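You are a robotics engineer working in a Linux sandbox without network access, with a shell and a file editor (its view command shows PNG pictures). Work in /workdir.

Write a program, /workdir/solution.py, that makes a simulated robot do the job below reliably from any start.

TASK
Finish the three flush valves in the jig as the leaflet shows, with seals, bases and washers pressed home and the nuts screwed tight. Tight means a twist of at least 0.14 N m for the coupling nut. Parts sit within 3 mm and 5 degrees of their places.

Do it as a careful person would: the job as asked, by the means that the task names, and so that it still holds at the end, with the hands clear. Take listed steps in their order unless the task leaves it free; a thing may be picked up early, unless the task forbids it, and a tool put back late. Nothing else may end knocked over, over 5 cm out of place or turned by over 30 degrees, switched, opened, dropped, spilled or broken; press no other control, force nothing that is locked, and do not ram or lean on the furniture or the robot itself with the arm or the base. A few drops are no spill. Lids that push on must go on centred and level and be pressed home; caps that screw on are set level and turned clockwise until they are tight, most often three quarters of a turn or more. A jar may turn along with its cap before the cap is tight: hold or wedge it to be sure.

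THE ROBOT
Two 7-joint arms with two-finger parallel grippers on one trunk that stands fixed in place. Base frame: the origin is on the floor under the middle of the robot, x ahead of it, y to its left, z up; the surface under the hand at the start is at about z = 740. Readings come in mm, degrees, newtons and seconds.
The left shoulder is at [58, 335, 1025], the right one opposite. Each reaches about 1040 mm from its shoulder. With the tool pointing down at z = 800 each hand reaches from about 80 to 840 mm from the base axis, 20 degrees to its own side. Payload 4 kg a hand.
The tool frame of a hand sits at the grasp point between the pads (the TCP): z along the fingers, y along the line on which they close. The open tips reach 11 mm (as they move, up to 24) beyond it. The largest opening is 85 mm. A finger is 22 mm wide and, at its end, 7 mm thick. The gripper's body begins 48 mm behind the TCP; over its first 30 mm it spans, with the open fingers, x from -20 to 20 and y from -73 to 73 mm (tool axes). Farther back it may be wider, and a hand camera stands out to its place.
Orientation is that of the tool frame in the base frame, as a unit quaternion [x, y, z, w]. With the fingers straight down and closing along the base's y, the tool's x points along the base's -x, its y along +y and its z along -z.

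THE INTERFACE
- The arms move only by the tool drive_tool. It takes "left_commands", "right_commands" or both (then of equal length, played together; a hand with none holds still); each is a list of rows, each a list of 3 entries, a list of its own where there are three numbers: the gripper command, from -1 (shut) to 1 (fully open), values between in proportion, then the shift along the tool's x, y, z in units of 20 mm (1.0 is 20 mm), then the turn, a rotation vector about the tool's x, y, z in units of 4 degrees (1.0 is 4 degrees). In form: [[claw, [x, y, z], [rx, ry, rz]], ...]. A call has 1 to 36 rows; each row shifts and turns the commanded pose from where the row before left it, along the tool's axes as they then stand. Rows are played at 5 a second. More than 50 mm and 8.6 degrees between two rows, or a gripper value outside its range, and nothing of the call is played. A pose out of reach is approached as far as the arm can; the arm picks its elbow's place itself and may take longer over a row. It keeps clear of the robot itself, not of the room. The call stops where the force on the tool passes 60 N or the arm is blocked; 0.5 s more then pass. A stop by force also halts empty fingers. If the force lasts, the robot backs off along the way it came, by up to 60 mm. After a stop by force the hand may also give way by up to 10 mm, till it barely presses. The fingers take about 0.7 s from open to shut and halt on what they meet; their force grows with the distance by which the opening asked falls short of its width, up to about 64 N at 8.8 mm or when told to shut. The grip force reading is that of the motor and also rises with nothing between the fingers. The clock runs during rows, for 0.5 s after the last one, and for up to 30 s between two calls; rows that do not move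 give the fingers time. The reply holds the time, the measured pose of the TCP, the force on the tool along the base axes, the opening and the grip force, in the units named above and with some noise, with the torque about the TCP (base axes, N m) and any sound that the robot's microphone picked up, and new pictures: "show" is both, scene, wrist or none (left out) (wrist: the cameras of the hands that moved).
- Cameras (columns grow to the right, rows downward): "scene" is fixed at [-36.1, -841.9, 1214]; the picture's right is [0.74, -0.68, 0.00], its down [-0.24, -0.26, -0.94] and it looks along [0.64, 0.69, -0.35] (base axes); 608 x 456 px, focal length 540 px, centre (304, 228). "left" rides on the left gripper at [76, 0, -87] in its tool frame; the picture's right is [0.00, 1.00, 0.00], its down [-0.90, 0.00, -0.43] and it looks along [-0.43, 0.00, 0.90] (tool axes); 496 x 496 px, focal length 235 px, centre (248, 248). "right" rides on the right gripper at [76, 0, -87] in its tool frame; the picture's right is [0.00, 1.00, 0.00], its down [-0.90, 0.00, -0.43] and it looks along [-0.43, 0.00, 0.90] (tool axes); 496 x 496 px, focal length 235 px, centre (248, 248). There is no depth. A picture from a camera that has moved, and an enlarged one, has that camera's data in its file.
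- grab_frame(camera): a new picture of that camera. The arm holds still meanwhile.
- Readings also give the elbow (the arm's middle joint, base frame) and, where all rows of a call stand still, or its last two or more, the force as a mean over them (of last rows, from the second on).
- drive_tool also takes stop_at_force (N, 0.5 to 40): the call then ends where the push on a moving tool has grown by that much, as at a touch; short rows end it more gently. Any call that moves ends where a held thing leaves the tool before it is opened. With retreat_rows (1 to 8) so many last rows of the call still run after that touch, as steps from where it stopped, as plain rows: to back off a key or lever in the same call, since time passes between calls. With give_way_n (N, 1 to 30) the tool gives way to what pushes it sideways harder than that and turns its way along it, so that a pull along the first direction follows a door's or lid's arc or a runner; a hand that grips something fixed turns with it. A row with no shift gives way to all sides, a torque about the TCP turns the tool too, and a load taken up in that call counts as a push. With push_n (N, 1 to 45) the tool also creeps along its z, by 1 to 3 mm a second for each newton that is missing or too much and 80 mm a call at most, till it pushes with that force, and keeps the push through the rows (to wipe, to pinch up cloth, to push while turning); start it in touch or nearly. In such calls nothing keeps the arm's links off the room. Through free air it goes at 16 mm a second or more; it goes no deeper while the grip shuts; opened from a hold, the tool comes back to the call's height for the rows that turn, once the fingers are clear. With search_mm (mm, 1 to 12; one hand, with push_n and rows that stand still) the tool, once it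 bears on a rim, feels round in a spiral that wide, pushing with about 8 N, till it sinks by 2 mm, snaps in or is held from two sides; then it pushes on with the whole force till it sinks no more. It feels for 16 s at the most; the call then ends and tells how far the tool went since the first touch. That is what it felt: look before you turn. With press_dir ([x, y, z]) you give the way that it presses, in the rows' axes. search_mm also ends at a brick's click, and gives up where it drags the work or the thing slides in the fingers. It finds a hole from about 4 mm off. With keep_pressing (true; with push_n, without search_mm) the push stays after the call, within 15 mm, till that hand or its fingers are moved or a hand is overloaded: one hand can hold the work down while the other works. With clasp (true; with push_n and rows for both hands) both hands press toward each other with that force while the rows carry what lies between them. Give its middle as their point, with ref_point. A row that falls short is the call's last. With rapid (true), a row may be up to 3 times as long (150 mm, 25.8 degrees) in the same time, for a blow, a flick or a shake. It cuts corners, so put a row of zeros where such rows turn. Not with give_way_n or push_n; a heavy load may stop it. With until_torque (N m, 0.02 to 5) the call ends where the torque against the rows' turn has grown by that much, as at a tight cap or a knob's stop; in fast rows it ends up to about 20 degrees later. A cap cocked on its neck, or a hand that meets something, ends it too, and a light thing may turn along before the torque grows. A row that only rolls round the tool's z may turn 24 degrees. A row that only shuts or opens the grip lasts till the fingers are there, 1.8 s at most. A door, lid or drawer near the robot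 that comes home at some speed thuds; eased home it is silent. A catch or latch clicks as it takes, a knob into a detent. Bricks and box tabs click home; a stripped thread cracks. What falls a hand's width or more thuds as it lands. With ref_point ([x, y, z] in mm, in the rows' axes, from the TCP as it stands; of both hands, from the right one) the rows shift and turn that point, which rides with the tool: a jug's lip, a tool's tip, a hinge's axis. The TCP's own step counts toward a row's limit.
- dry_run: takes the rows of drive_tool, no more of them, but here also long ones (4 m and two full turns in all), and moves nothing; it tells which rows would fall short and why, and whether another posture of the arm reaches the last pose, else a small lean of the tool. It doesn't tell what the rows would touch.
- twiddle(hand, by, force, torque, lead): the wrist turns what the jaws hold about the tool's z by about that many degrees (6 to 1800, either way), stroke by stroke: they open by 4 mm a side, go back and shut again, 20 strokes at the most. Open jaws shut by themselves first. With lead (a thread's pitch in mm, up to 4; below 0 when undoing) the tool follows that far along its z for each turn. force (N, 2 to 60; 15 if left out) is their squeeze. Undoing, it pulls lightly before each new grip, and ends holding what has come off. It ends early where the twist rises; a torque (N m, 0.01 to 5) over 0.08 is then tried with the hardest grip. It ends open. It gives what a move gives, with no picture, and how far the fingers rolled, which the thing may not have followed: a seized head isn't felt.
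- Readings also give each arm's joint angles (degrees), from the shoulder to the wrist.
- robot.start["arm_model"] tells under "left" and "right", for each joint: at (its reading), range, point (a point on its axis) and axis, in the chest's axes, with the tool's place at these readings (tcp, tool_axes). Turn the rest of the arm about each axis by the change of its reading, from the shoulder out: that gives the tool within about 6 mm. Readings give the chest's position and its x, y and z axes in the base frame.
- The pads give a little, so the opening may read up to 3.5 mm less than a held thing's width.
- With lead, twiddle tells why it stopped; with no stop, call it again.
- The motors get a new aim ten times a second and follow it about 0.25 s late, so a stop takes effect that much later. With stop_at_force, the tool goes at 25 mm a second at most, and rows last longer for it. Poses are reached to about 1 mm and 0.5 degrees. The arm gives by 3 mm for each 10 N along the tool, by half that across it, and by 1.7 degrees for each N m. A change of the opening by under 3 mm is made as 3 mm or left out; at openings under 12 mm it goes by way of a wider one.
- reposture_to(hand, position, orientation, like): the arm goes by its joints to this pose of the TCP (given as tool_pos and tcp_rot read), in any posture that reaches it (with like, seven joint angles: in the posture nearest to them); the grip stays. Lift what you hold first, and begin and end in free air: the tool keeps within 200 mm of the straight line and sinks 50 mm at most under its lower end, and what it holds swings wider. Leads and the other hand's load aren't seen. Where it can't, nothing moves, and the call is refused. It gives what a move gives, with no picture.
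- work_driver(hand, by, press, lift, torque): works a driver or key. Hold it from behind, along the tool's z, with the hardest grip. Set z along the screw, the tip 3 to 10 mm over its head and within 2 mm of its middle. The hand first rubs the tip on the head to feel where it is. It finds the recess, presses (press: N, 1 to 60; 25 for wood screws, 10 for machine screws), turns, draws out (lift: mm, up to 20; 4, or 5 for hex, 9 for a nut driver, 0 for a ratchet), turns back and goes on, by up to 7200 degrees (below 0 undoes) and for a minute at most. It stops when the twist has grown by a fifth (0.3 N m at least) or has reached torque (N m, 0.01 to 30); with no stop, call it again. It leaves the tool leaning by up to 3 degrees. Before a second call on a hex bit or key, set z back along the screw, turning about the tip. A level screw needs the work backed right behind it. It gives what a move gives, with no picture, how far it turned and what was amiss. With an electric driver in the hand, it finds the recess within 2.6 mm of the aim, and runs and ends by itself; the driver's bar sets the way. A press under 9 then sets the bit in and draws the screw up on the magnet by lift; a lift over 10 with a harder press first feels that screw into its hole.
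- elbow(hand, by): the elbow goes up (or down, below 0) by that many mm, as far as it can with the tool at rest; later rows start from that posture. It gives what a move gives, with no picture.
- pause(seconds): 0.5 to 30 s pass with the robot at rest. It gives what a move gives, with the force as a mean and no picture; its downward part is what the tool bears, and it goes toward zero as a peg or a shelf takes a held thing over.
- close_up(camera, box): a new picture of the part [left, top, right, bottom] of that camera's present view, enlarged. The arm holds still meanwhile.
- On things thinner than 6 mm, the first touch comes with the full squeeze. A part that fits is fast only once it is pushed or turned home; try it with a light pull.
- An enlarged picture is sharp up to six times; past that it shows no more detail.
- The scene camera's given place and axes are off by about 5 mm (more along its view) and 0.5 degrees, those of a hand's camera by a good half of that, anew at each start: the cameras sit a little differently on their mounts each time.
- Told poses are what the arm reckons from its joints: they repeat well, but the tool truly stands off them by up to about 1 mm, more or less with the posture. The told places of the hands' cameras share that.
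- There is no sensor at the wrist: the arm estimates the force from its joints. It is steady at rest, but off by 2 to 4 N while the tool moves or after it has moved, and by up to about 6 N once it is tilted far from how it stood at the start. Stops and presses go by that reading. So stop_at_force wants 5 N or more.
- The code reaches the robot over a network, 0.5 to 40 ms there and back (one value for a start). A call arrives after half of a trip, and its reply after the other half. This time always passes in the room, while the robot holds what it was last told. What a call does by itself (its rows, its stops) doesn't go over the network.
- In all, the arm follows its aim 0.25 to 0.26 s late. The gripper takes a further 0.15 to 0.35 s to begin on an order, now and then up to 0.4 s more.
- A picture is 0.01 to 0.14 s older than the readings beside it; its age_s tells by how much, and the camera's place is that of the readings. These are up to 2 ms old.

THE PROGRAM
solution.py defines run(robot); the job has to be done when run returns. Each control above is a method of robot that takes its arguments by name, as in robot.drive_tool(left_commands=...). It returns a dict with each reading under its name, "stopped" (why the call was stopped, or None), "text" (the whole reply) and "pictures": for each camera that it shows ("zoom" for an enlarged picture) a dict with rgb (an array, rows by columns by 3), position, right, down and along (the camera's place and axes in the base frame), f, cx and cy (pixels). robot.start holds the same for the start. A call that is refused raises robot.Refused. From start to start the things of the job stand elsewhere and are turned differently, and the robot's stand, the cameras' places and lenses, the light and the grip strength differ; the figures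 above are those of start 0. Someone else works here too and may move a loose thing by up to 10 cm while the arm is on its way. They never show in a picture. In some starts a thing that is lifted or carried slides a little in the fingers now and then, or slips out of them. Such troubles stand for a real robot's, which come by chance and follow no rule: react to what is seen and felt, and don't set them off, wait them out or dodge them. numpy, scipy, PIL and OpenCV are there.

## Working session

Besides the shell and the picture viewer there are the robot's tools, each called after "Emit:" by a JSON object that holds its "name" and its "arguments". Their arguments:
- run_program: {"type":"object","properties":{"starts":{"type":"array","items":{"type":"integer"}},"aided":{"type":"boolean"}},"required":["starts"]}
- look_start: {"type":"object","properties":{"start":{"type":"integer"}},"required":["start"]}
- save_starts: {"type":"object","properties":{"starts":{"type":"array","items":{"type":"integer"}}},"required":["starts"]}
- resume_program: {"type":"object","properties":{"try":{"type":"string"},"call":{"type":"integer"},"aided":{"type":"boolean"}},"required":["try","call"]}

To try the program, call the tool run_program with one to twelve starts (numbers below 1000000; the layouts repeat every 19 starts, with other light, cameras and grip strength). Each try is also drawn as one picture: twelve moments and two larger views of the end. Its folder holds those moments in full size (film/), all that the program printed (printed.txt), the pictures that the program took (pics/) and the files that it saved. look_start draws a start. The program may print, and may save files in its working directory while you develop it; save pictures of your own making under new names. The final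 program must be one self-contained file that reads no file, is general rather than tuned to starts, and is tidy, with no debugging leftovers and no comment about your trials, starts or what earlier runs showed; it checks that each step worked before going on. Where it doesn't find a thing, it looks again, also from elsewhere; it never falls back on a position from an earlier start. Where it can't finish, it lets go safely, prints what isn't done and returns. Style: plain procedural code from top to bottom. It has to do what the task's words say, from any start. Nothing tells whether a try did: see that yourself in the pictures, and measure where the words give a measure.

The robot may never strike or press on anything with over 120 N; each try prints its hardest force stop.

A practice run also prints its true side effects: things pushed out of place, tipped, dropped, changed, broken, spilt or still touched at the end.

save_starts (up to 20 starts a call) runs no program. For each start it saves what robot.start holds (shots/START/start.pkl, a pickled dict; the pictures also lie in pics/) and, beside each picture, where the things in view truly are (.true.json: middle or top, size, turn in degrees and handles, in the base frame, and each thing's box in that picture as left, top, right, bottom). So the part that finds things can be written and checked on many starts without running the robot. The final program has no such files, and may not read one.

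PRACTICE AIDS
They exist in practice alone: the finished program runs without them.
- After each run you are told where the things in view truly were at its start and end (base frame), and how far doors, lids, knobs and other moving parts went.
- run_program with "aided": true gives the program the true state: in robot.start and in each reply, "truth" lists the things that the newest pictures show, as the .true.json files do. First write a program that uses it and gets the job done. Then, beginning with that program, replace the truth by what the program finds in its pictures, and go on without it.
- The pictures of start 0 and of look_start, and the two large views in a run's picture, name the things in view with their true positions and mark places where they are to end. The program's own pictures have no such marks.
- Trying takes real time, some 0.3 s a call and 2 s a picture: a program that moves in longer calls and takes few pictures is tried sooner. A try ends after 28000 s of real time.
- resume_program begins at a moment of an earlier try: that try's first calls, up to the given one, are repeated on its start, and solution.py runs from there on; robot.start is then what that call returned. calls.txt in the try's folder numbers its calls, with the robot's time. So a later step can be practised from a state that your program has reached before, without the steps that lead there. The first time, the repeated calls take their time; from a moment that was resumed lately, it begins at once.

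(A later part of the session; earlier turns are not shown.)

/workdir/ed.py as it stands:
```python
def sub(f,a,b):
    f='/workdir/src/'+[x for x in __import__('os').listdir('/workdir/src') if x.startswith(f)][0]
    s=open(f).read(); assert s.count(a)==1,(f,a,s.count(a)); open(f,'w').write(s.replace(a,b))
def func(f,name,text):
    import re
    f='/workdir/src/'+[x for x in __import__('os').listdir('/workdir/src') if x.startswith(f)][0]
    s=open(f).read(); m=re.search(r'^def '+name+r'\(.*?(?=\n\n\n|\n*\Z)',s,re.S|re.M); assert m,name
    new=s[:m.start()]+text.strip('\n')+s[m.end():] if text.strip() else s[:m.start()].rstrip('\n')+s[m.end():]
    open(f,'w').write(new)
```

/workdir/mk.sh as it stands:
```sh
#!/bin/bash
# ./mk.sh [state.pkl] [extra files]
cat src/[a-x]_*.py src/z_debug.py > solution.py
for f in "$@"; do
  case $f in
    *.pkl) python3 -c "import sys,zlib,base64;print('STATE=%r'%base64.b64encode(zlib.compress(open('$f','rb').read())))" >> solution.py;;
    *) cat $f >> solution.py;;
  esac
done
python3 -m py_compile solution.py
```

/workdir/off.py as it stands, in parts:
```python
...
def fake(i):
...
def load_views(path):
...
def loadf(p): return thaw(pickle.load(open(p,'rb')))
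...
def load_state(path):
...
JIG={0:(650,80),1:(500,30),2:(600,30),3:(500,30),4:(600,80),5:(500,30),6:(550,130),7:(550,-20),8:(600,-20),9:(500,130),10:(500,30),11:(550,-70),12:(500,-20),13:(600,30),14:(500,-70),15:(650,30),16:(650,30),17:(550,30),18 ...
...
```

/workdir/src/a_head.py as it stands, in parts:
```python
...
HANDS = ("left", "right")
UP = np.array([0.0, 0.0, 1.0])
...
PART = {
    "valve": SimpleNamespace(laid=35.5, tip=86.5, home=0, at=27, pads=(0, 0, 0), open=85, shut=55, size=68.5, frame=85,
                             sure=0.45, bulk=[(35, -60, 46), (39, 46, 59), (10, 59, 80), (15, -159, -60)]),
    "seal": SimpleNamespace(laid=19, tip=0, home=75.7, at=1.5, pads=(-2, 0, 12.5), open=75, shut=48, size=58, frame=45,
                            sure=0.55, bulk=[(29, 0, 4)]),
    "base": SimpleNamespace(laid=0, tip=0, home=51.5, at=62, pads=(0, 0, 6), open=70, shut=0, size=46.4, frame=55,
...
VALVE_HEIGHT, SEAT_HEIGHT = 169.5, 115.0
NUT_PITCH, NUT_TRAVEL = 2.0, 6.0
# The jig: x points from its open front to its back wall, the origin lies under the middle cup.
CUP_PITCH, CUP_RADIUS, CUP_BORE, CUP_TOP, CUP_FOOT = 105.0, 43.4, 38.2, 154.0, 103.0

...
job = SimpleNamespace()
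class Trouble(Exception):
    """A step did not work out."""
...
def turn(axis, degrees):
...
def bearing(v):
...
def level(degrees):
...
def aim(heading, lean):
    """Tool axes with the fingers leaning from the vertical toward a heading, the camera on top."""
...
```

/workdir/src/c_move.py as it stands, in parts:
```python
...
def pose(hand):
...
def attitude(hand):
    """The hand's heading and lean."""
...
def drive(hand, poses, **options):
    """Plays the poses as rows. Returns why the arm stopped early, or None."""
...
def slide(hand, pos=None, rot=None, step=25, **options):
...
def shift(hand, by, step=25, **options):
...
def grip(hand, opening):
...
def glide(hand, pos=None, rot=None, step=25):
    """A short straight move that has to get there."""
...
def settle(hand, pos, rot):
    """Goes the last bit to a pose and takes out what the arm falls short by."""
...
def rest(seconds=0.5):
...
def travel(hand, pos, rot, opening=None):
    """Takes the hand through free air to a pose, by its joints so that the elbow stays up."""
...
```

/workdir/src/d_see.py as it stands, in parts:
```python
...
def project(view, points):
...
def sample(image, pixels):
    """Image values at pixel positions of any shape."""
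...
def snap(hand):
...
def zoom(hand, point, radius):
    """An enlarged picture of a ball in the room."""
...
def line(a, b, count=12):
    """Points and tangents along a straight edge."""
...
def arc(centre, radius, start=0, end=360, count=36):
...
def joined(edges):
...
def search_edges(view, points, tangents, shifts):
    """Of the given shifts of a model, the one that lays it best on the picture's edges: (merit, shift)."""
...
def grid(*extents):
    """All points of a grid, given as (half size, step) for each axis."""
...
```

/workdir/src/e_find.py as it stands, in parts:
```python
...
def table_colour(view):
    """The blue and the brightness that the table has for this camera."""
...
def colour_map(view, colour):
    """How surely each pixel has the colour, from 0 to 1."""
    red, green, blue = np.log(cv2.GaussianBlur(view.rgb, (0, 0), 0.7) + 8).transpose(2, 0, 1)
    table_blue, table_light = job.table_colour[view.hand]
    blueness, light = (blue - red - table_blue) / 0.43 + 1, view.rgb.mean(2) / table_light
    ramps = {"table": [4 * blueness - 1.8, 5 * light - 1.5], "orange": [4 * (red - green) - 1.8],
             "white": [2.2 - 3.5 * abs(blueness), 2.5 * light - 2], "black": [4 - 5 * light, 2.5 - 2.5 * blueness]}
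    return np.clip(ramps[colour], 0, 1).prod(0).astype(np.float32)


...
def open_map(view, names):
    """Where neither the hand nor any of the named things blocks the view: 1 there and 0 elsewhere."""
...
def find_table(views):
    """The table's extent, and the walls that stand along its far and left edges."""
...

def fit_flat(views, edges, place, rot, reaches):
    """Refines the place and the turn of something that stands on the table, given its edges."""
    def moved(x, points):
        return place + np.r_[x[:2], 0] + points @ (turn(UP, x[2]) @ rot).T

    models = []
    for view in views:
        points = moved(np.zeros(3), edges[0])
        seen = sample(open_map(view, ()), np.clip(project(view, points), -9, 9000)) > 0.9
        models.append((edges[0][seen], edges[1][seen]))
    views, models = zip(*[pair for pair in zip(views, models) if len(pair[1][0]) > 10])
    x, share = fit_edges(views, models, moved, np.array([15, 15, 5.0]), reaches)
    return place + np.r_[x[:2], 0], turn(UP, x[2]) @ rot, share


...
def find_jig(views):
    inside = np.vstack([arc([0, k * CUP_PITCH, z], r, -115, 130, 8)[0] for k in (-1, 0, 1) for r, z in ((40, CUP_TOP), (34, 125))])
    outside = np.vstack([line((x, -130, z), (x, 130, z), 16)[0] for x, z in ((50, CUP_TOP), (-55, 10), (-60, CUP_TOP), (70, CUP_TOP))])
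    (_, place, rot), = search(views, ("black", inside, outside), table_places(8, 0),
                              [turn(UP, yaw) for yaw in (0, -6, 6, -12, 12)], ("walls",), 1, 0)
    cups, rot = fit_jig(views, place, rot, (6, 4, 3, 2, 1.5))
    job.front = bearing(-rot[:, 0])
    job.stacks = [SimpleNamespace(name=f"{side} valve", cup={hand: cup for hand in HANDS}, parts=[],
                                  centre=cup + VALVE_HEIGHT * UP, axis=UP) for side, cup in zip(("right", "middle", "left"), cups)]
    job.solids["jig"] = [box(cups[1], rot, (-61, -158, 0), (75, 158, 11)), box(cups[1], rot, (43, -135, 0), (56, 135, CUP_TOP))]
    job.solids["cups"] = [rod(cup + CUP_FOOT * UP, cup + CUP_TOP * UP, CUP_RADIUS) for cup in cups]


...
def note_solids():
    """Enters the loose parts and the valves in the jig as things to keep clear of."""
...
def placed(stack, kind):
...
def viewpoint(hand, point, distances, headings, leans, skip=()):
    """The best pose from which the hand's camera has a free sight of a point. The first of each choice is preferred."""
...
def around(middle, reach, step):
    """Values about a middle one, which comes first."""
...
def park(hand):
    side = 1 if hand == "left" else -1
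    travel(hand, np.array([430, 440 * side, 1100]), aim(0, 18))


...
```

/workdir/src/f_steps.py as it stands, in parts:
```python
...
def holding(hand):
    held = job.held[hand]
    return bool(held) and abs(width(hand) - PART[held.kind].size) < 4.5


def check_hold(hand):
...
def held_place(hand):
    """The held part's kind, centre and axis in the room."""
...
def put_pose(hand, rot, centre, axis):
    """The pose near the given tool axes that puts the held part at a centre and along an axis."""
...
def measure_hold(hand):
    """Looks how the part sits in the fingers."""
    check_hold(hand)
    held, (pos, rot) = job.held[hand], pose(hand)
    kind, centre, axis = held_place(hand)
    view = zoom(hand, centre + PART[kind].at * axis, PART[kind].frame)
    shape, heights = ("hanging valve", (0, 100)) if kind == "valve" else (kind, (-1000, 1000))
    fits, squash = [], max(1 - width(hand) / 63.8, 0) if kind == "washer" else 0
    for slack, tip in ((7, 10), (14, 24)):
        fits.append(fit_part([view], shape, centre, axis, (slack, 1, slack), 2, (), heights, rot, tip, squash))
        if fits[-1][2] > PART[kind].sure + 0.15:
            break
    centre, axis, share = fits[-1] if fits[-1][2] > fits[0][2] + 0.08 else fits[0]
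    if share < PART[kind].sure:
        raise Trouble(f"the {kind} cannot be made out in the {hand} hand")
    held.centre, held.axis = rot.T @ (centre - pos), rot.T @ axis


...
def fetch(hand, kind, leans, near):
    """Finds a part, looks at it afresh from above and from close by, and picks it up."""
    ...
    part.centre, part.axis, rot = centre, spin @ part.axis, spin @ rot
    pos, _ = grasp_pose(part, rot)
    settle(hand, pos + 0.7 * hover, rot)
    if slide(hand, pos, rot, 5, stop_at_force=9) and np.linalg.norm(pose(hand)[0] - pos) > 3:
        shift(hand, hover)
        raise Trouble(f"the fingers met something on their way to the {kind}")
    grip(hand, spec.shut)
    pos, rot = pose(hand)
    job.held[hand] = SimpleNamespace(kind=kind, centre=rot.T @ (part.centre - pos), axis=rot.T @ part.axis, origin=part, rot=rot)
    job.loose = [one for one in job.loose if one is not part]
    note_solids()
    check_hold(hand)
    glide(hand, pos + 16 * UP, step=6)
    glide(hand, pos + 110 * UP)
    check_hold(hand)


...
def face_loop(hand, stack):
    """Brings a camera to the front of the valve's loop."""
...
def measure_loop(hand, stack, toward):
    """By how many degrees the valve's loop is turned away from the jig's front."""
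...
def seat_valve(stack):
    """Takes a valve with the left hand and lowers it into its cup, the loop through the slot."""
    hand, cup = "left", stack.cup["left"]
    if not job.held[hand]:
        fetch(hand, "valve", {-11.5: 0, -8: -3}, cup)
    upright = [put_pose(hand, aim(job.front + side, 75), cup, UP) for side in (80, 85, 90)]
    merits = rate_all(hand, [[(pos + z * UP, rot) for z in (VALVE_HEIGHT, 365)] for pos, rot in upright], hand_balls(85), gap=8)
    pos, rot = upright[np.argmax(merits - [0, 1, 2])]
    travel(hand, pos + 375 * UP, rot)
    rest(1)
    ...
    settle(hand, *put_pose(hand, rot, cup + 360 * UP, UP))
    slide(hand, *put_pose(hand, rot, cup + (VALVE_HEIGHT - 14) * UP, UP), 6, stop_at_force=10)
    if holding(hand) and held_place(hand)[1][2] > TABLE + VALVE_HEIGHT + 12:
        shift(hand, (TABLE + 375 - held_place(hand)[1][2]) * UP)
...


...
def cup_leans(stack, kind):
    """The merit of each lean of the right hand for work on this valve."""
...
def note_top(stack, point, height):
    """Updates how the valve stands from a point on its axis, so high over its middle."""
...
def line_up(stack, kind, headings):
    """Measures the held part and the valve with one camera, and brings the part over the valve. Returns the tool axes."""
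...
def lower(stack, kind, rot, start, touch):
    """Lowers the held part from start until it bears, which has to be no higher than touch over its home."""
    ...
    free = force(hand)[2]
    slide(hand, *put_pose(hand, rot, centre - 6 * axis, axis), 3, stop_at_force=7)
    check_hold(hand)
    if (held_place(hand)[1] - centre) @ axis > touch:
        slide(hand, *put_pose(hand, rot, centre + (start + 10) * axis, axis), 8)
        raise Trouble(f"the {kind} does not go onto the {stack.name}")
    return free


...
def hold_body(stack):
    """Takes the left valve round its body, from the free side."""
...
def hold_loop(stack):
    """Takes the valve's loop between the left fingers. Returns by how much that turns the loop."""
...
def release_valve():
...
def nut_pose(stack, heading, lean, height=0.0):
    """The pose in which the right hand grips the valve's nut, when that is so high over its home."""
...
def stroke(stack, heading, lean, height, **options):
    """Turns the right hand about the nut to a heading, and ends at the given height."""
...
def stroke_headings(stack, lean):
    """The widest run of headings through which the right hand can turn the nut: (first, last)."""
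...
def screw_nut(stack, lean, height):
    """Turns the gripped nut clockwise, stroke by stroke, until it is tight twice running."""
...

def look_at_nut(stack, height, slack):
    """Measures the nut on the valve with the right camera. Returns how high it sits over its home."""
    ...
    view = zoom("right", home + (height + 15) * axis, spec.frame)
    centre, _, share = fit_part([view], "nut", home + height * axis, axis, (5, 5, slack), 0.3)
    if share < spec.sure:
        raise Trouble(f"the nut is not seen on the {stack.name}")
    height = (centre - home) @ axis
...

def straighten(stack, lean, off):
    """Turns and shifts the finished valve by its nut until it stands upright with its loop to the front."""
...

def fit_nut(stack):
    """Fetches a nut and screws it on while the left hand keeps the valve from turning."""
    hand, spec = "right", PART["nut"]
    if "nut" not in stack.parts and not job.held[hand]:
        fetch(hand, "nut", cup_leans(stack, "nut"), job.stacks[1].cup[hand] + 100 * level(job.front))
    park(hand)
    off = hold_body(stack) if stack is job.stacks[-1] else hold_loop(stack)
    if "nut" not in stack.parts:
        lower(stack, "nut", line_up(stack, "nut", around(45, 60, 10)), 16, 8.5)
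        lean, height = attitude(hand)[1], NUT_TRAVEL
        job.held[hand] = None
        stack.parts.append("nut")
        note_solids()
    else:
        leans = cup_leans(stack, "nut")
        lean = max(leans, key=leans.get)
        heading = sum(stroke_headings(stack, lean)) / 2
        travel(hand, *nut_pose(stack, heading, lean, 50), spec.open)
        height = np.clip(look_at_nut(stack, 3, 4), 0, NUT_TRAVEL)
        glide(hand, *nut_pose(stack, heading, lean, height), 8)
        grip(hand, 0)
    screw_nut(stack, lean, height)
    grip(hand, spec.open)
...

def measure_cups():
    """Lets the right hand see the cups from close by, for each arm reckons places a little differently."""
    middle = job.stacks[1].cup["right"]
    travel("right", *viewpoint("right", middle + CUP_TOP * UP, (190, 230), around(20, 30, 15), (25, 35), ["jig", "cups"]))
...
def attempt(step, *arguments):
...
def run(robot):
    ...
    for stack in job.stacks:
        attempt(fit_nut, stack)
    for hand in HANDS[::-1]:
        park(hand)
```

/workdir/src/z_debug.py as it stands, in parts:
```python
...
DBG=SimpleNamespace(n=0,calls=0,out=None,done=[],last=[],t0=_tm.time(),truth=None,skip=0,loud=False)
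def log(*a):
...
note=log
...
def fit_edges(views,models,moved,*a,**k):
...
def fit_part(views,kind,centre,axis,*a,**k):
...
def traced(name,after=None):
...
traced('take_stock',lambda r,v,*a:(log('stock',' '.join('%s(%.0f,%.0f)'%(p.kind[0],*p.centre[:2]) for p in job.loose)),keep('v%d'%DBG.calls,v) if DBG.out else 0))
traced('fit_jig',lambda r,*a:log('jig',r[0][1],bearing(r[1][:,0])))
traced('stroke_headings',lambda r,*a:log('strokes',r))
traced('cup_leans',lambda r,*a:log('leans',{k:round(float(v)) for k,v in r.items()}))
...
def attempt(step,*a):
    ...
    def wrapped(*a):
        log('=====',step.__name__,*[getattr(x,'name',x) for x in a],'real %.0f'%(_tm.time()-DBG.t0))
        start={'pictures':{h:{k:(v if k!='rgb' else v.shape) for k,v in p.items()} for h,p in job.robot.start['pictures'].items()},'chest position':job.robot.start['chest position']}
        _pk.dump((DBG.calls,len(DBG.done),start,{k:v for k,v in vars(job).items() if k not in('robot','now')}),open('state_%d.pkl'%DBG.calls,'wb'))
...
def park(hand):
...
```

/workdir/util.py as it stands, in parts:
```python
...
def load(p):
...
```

```bash
cd /workdir && cat > e1.py <<'E'
from ed import *
sub('a','CUP_PITCH, CUP_RADIUS, CUP_BORE, CUP_TOP, CUP_FOOT = 105.0, 43.4, 38.2, 154.0, 103.0','CUP_PITCH, CUP_RADIUS, CUP_TOP, CUP_FOOT, CUP_HOLE = 105.0, 43.2, 153.5, 103.0, 16.7')
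sub('e','"orange": [4 * (red - green) - 1.8]','"orange": [6 * (red - green) - 1.8]')
func('e','fit_flat','''
def fit_flat(views, edges, place, rot, reaches, slack=0):
    """Refines the place and the turn of something that stands on the table, given its edges."""
    def moved(x, points):
        return place + np.r_[x[:2], 0] + points @ (turn(UP, x[2]) @ rot).T

    pairs = []
    for view in views:
        seen = sample(open_map(view, ()), np.clip(project(view, moved(np.zeros(3), edges[0])), -9, 9000)) > 0.9
        pairs += [(view, (edges[0][seen], edges[1][seen]))] * int(seen.sum() > 10)
    if not pairs:
        return place, rot, 0.0
    view, (points, tangents) = max(pairs, key=lambda pair: len(pair[1][0]))
    guesses = [(*search_edges(view, moved([0, 0, yaw], points), tangents @ rot.T, grid((slack, 1), (slack, 1), (0, 1))), yaw)
               for yaw in grid((slack / 4, 0.75))[:, 0]]
    _, best, yaw = max(guesses, key=lambda guess: guess[0])
    x, share = fit_edges(*zip(*pairs), moved, np.array([15, 15, 5.0]), reaches, np.r_[best[:2], yaw])
    return place + np.r_[x[:2], 0], turn(UP, x[2]) @ rot, share
''')
func('e','fit_jig','''
def fit_jig(views, place, rot, sure):
    """The cups' places as these views show them, and the jig's axes."""
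    middles = [np.array([0, k * CUP_PITCH, 0]) for k in (-1, 0, 1)]
    edges = [arc(m + CUP_TOP * UP, CUP_RADIUS, -130, 135, 40) for m in middles]
    edges += [arc(m + (CUP_FOOT + 1) * UP, CUP_HOLE, -120, 130, 24) for m in middles]
    edges += [line((44, y, CUP_TOP + 1), (54.2, y, CUP_TOP + 1), 5) for y in (-133.4, 133.4)]
    edges += [line((54.2, -133, CUP_TOP + 1), (54.2, 133, CUP_TOP + 1), 24), line((-60, -130, 8), (-60, 130, 8), 24)]
    place, rot, share = fit_flat(views, joined(edges), place, rot, (3, 2, 1.5), 14)
    note("jigfit", place, bearing(rot[:, 0]), share)
    if share < sure:
        raise Trouble("the jig cannot be made out")
    return [place + rot @ m for m in middles], rot
''')
sub('e','''    cups, rot = fit_jig(views, place, rot, (6, 4, 3, 2, 1.5))
''','''    cups, rot = fit_jig(views, place, rot, 0.35)
''')
func('f','measure_cups','''
def measure_cups(hand):
    """Lets a hand see the cups from close by, for each arm reckons places a little differently."""
    middle, heading = job.stacks[1].cup[hand], 20 if hand == "right" else -20
    travel(hand, *viewpoint(hand, middle + CUP_TOP * UP, (190, 230), around(heading, 30, 15), (25, 35), ["jig", "cups"]))
    rest()
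    cups, _ = fit_jig([snap(hand)], middle, turn(UP, job.front + 180), 0.6)
    for stack, cup in zip(job.stacks, cups):
        stack.cup[hand] = cup
''')
sub('f','''    measure_cups()
    park("right")
''','''    measure_cups("right")
    park("right")
    measure_cups("left")
''')
sub('f','''    slide(hand, *put_pose(hand, rot, cup + (VALVE_HEIGHT - 14) * UP, UP), 6, stop_at_force=10)
''','''    pos, rot = put_pose(hand, rot, cup + (CUP_FOOT + 182) * UP, UP)
    if not slide(hand, pos, rot, 6, stop_at_force=10):
        # Should the stem rest beside the hole in the cup's floor, a stir lets it drop through.
        drive(hand, [(pos + 3.5 * level(way), rot) for way in range(0, 400, 36)] + [(pos, rot)])
        slide(hand, *put_pose(hand, rot, cup + (VALVE_HEIGHT - 14) * UP, UP), 6, stop_at_force=10)
''')
sub('f','''    slide(hand, *put_pose(hand, rot, centre - 6 * axis, axis), 3, stop_at_force=7)
    check_hold(hand)
    if (held_place(hand)[1] - centre) @ axis > touch:
        slide(hand, *put_pose(hand, rot, centre + (start + 10) * axis, axis), 8)
        raise Trouble(f"the {kind} does not go onto the {stack.name}")
    return free
''','''    heights = [1000]
    while len(heights) < 3 or heights[-2] - heights[-1] > 2:
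        slide(hand, *put_pose(hand, rot, centre - 6 * axis, axis), 3, stop_at_force=7)
        check_hold(hand)
        heights.append((held_place(hand)[1] - centre) @ axis)
        if heights[-1] <= touch:
            return free
    slide(hand, *put_pose(hand, rot, centre + (start + 10) * axis, axis), 8)
    raise Trouble(f"the {kind} does not go onto the {stack.name}")
''')
sub('f','''    centre, _, share = fit_part([view], "nut", home + height * axis, axis, (5, 5, slack), 0.3)
    if share < spec.sure:
''','''    fits = [fit_part([view], "nut", home + height * axis, axis, (aside, aside, slack), 0.3) for aside in (4, 12)]
    centre, _, share = max(fits, key=lambda fit: fit[2])
    if share < spec.sure:
''')
sub('z',"traced('fit_jig',lambda r,*a:log('jig',r[0][1],bearing(r[1][:,0])))\n","")
E
python3 e1.py && cat > t1.py <<'E'
exec(open('off.py').read())
import re,time
DBG.loud=True
V=pickle.load(open('tmp/jigviews.pkl','rb'))
for s in (0,6,9,14):
    fake(s);st0=sorted(glob.glob(f'runs/035_start{s}/state_*.pkl'),key=lambda p:int(re.findall(r'(\d+)\.pkl',p)[0]))[0]
    load_state(st0)
    vs=loadf(sorted(glob.glob(f'runs/035_start{s}/v*.pkl'),key=lambda p:int(re.findall(r'(\d+)\.pkl',p)[0]))[0])
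    print(s,JIG[s]);t=time.time();find_jig(vs);print(time.time()-t)
    v,o=V[2*(0,6,9,14).index(s)]
    for d in ([6,-7,0],[-3,5,0]): fit_jig([v],o+d,turn(UP,1),.6)
for s in range(6):
    fake(s);vs=load_views(f'runs/025_start{s}/views.pkl')
    job.table_colour={h:table_colour([v for v in vs if v.hand==h][0]) for h in HANDS}
    find_table(vs);print(JIG[s],end='');find_jig(vs)
E
python3 t1.py
```

```text
0 (650, 80)
[0|0] jigfit [651.6  80.  740. ] -0.11 0.87
1.5034828186035156
[0|0] jigfit [649.5  79.2 740. ] 0.06 0.99
[0|0] jigfit [649.5  79.2 740. ] 0.06 0.99
6 (550, 130)
[0|0] jigfit [550.6 129.7 740. ] 0.04 0.89
1.0506439208984375
[0|0] jigfit [551. 130. 740.] -0.00 0.97
[0|0] jigfit [551. 130. 740.] -0.00 0.97
9 (500, 130)
[0|0] jigfit [499.5 129.7 740. ] 0.10 0.90
1.3314709663391113
[0|0] jigfit [499.3 131.2 740. ] -0.00 0.98
[0|0] jigfit [499.3 131.2 740. ] -0.00 0.98
14 (500, -70)
[0|0] jigfit [499.7 -70.4 740. ] -0.12 0.85
1.2467470169067383
[0|0] jigfit [500.2 -69.9 740. ] -0.03 0.97
[0|0] jigfit [500.2 -69.9 740. ] -0.03 0.97
(650, 80)[0|0] jigfit [651.6  79.8 740. ] -0.15 0.83
(500, 30)[0|0] jigfit [500.3  29.6 740. ] -0.07 0.87
(600, 30)[0|0] jigfit [600.6  29.7 740. ] 0.03 0.90
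(500, 30)[0|0] jigfit [499.9  29.4 740. ] -0.10 0.88
(600, 80)[0|0] jigfit [601.   79.5 740. ] -0.19 0.81
(500, 30)[0|0] jigfit [501.5  30.  740. ] -0.02 0.90
```

```bash
cd /workdir && cat > e1.py <<'E'
from ed import *
func('f','straighten','''
def reach_nut(stack):
    """Brings the open right hand round the nut on the valve, unless it is there. Returns its lean and the nut's height."""
    hand, lean = "right", attitude("right")[1]
    there = np.linalg.norm(pose(hand)[0] - nut_pose(stack, *attitude(hand))[0]) < 12
    if not there:
        leans = cup_leans(stack, "nut")
        lean = max(leans, key=leans.get)
        travel(hand, *nut_pose(stack, sum(stroke_headings(stack, lean)) / 2, lean, 50), PART["nut"].open)
    height = look_at_nut(stack)
    if not there:
        glide(hand, *nut_pose(stack, attitude(hand)[0], lean, np.clip(height, 0, NUT_TRAVEL)), 8)
    return lean, height


def straighten(stack):
    """Turns and shifts the finished valve by its nut until it stands upright with its loop to the front."""
    hand, spec = "right", PART["nut"]
    face_loop("left", stack)
    for tries in range(5):
        lean, height = reach_nut(stack)
        if abs(height) > 3.5:
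            raise Trouble(f"the nut is not seen screwed down on the {stack.name}")
        off = stack.turned = measure_loop("left", stack, stack.turned)
        centre = placed(stack, "nut")[1]
        miss = (stack.cup[hand] - centre) * [1, 1, 0]
        note("straighten", miss, off)
        if np.linalg.norm(miss) < 1.4 + 0.3 * tries and abs(off) < 2 + 0.4 * tries:
            shift(hand, 60 * UP)
            return
        heading = (sum(stroke_headings(stack, lean)) + off) / 2
        stroke(stack, heading, lean, 0)
        settle(hand, *nut_pose(stack, heading, lean))
        grip(hand, spec.size - 3)
        note_top(stack, centre + miss, spec.home)
        stroke(stack, heading - off, lean, 0, step=4)
        settle(hand, *nut_pose(stack, heading - off, lean))
        grip(hand, spec.open)
        stack.turned = 0
    raise Trouble(f"the {stack.name} does not stand straight")
''')
func('f','look_at_nut','''
def look_at_nut(stack):
    """Measures the nut on the valve with the right camera. Returns how high it sits over its home."""
    spec = PART["nut"]
    _, home, axis = placed(stack, "nut")
    rest()
    view = zoom("right", home + 15 * axis, spec.frame + 4)
    fits = [fit_part([view], "nut", home + 2 * axis, axis, (aside, aside, 4), 0.3) for aside in (4, 12)]
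    centre, _, share = max(fits, key=lambda fit: fit[2])
    if share < spec.sure:
        raise Trouble(f"the nut is not seen on the {stack.name}")
    height = (centre - home) @ axis
    note_top(stack, centre, spec.home + height)
    return height
''')
func('f','fit_nut','''
def fit_nut(stack):
    """Fetches a nut and screws it on while the left hand keeps the valve from turning."""
    hand = "right"
    if "nut" not in stack.parts and not job.held[hand]:
        park("left")
        fetch(hand, "nut", cup_leans(stack, "nut"), job.stacks[1].cup[hand] + 100 * level(job.front))
    park(hand)
    stack.turned = hold_body(stack) if stack is job.stacks[-1] else hold_loop(stack)
    if "nut" not in stack.parts:
        lower(stack, "nut", line_up(stack, "nut", around(45, 60, 10)), 16, 8.5)
        lean, height = attitude(hand)[1], NUT_TRAVEL
        job.held[hand] = None
        stack.parts.append("nut")
        note_solids()
    else:
        lean, height = reach_nut(stack)
        grip(hand, 0)
    screw_nut(stack, lean, np.clip(height, 0, NUT_TRAVEL))
    grip(hand, PART["nut"].open)
    release_valve()
''')
sub('f','''        attempt(fit_nut, stack)
''','''        attempt(fit_nut, stack)
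        attempt(straighten, stack)
''')
sub('f','''    if share < PART[kind].sure:
        raise Trouble(f"the {kind} cannot be made out in the {hand} hand")
''','''    if share < PART[kind].sure:
        held.lost = kind == "washer"
        raise Trouble(f"the {kind} cannot be made out in the {hand} hand")
''')
sub('f','return bool(held) and abs(','return bool(held) and not held.lost and abs(')
sub('f','origin=part, rot=rot)','origin=part, rot=rot, lost=False)')
sub('e','''    travel(hand, np.array([430, 440 * side, 1100]), aim(0, 18))
''','''    if np.linalg.norm(pose(hand)[0] - [430, 440 * side, 1100]) > 5:
        travel(hand, np.array([430, 440 * side, 1100]), aim(0, 18))
''')
sub('z',"'real %.0f'%(_tm.time()-DBG.t0))\n        start","'real %.0f cpu %.0f'%(_tm.time()-DBG.t0,_tm.process_time()))\n        start")
E
python3 e1.py && echo 'def attempt(step,*a,_a=attempt): return _a(step,*a)' >/dev/null; sed -i 's/for tries in range(5):\n        try:/X/' src/f_steps.py; ./mk.sh; du -sh runs; df -h /workdir | tail -1
```

```text
594M	runs
/dev/vda        252G  2.2G   79G   3% /
```

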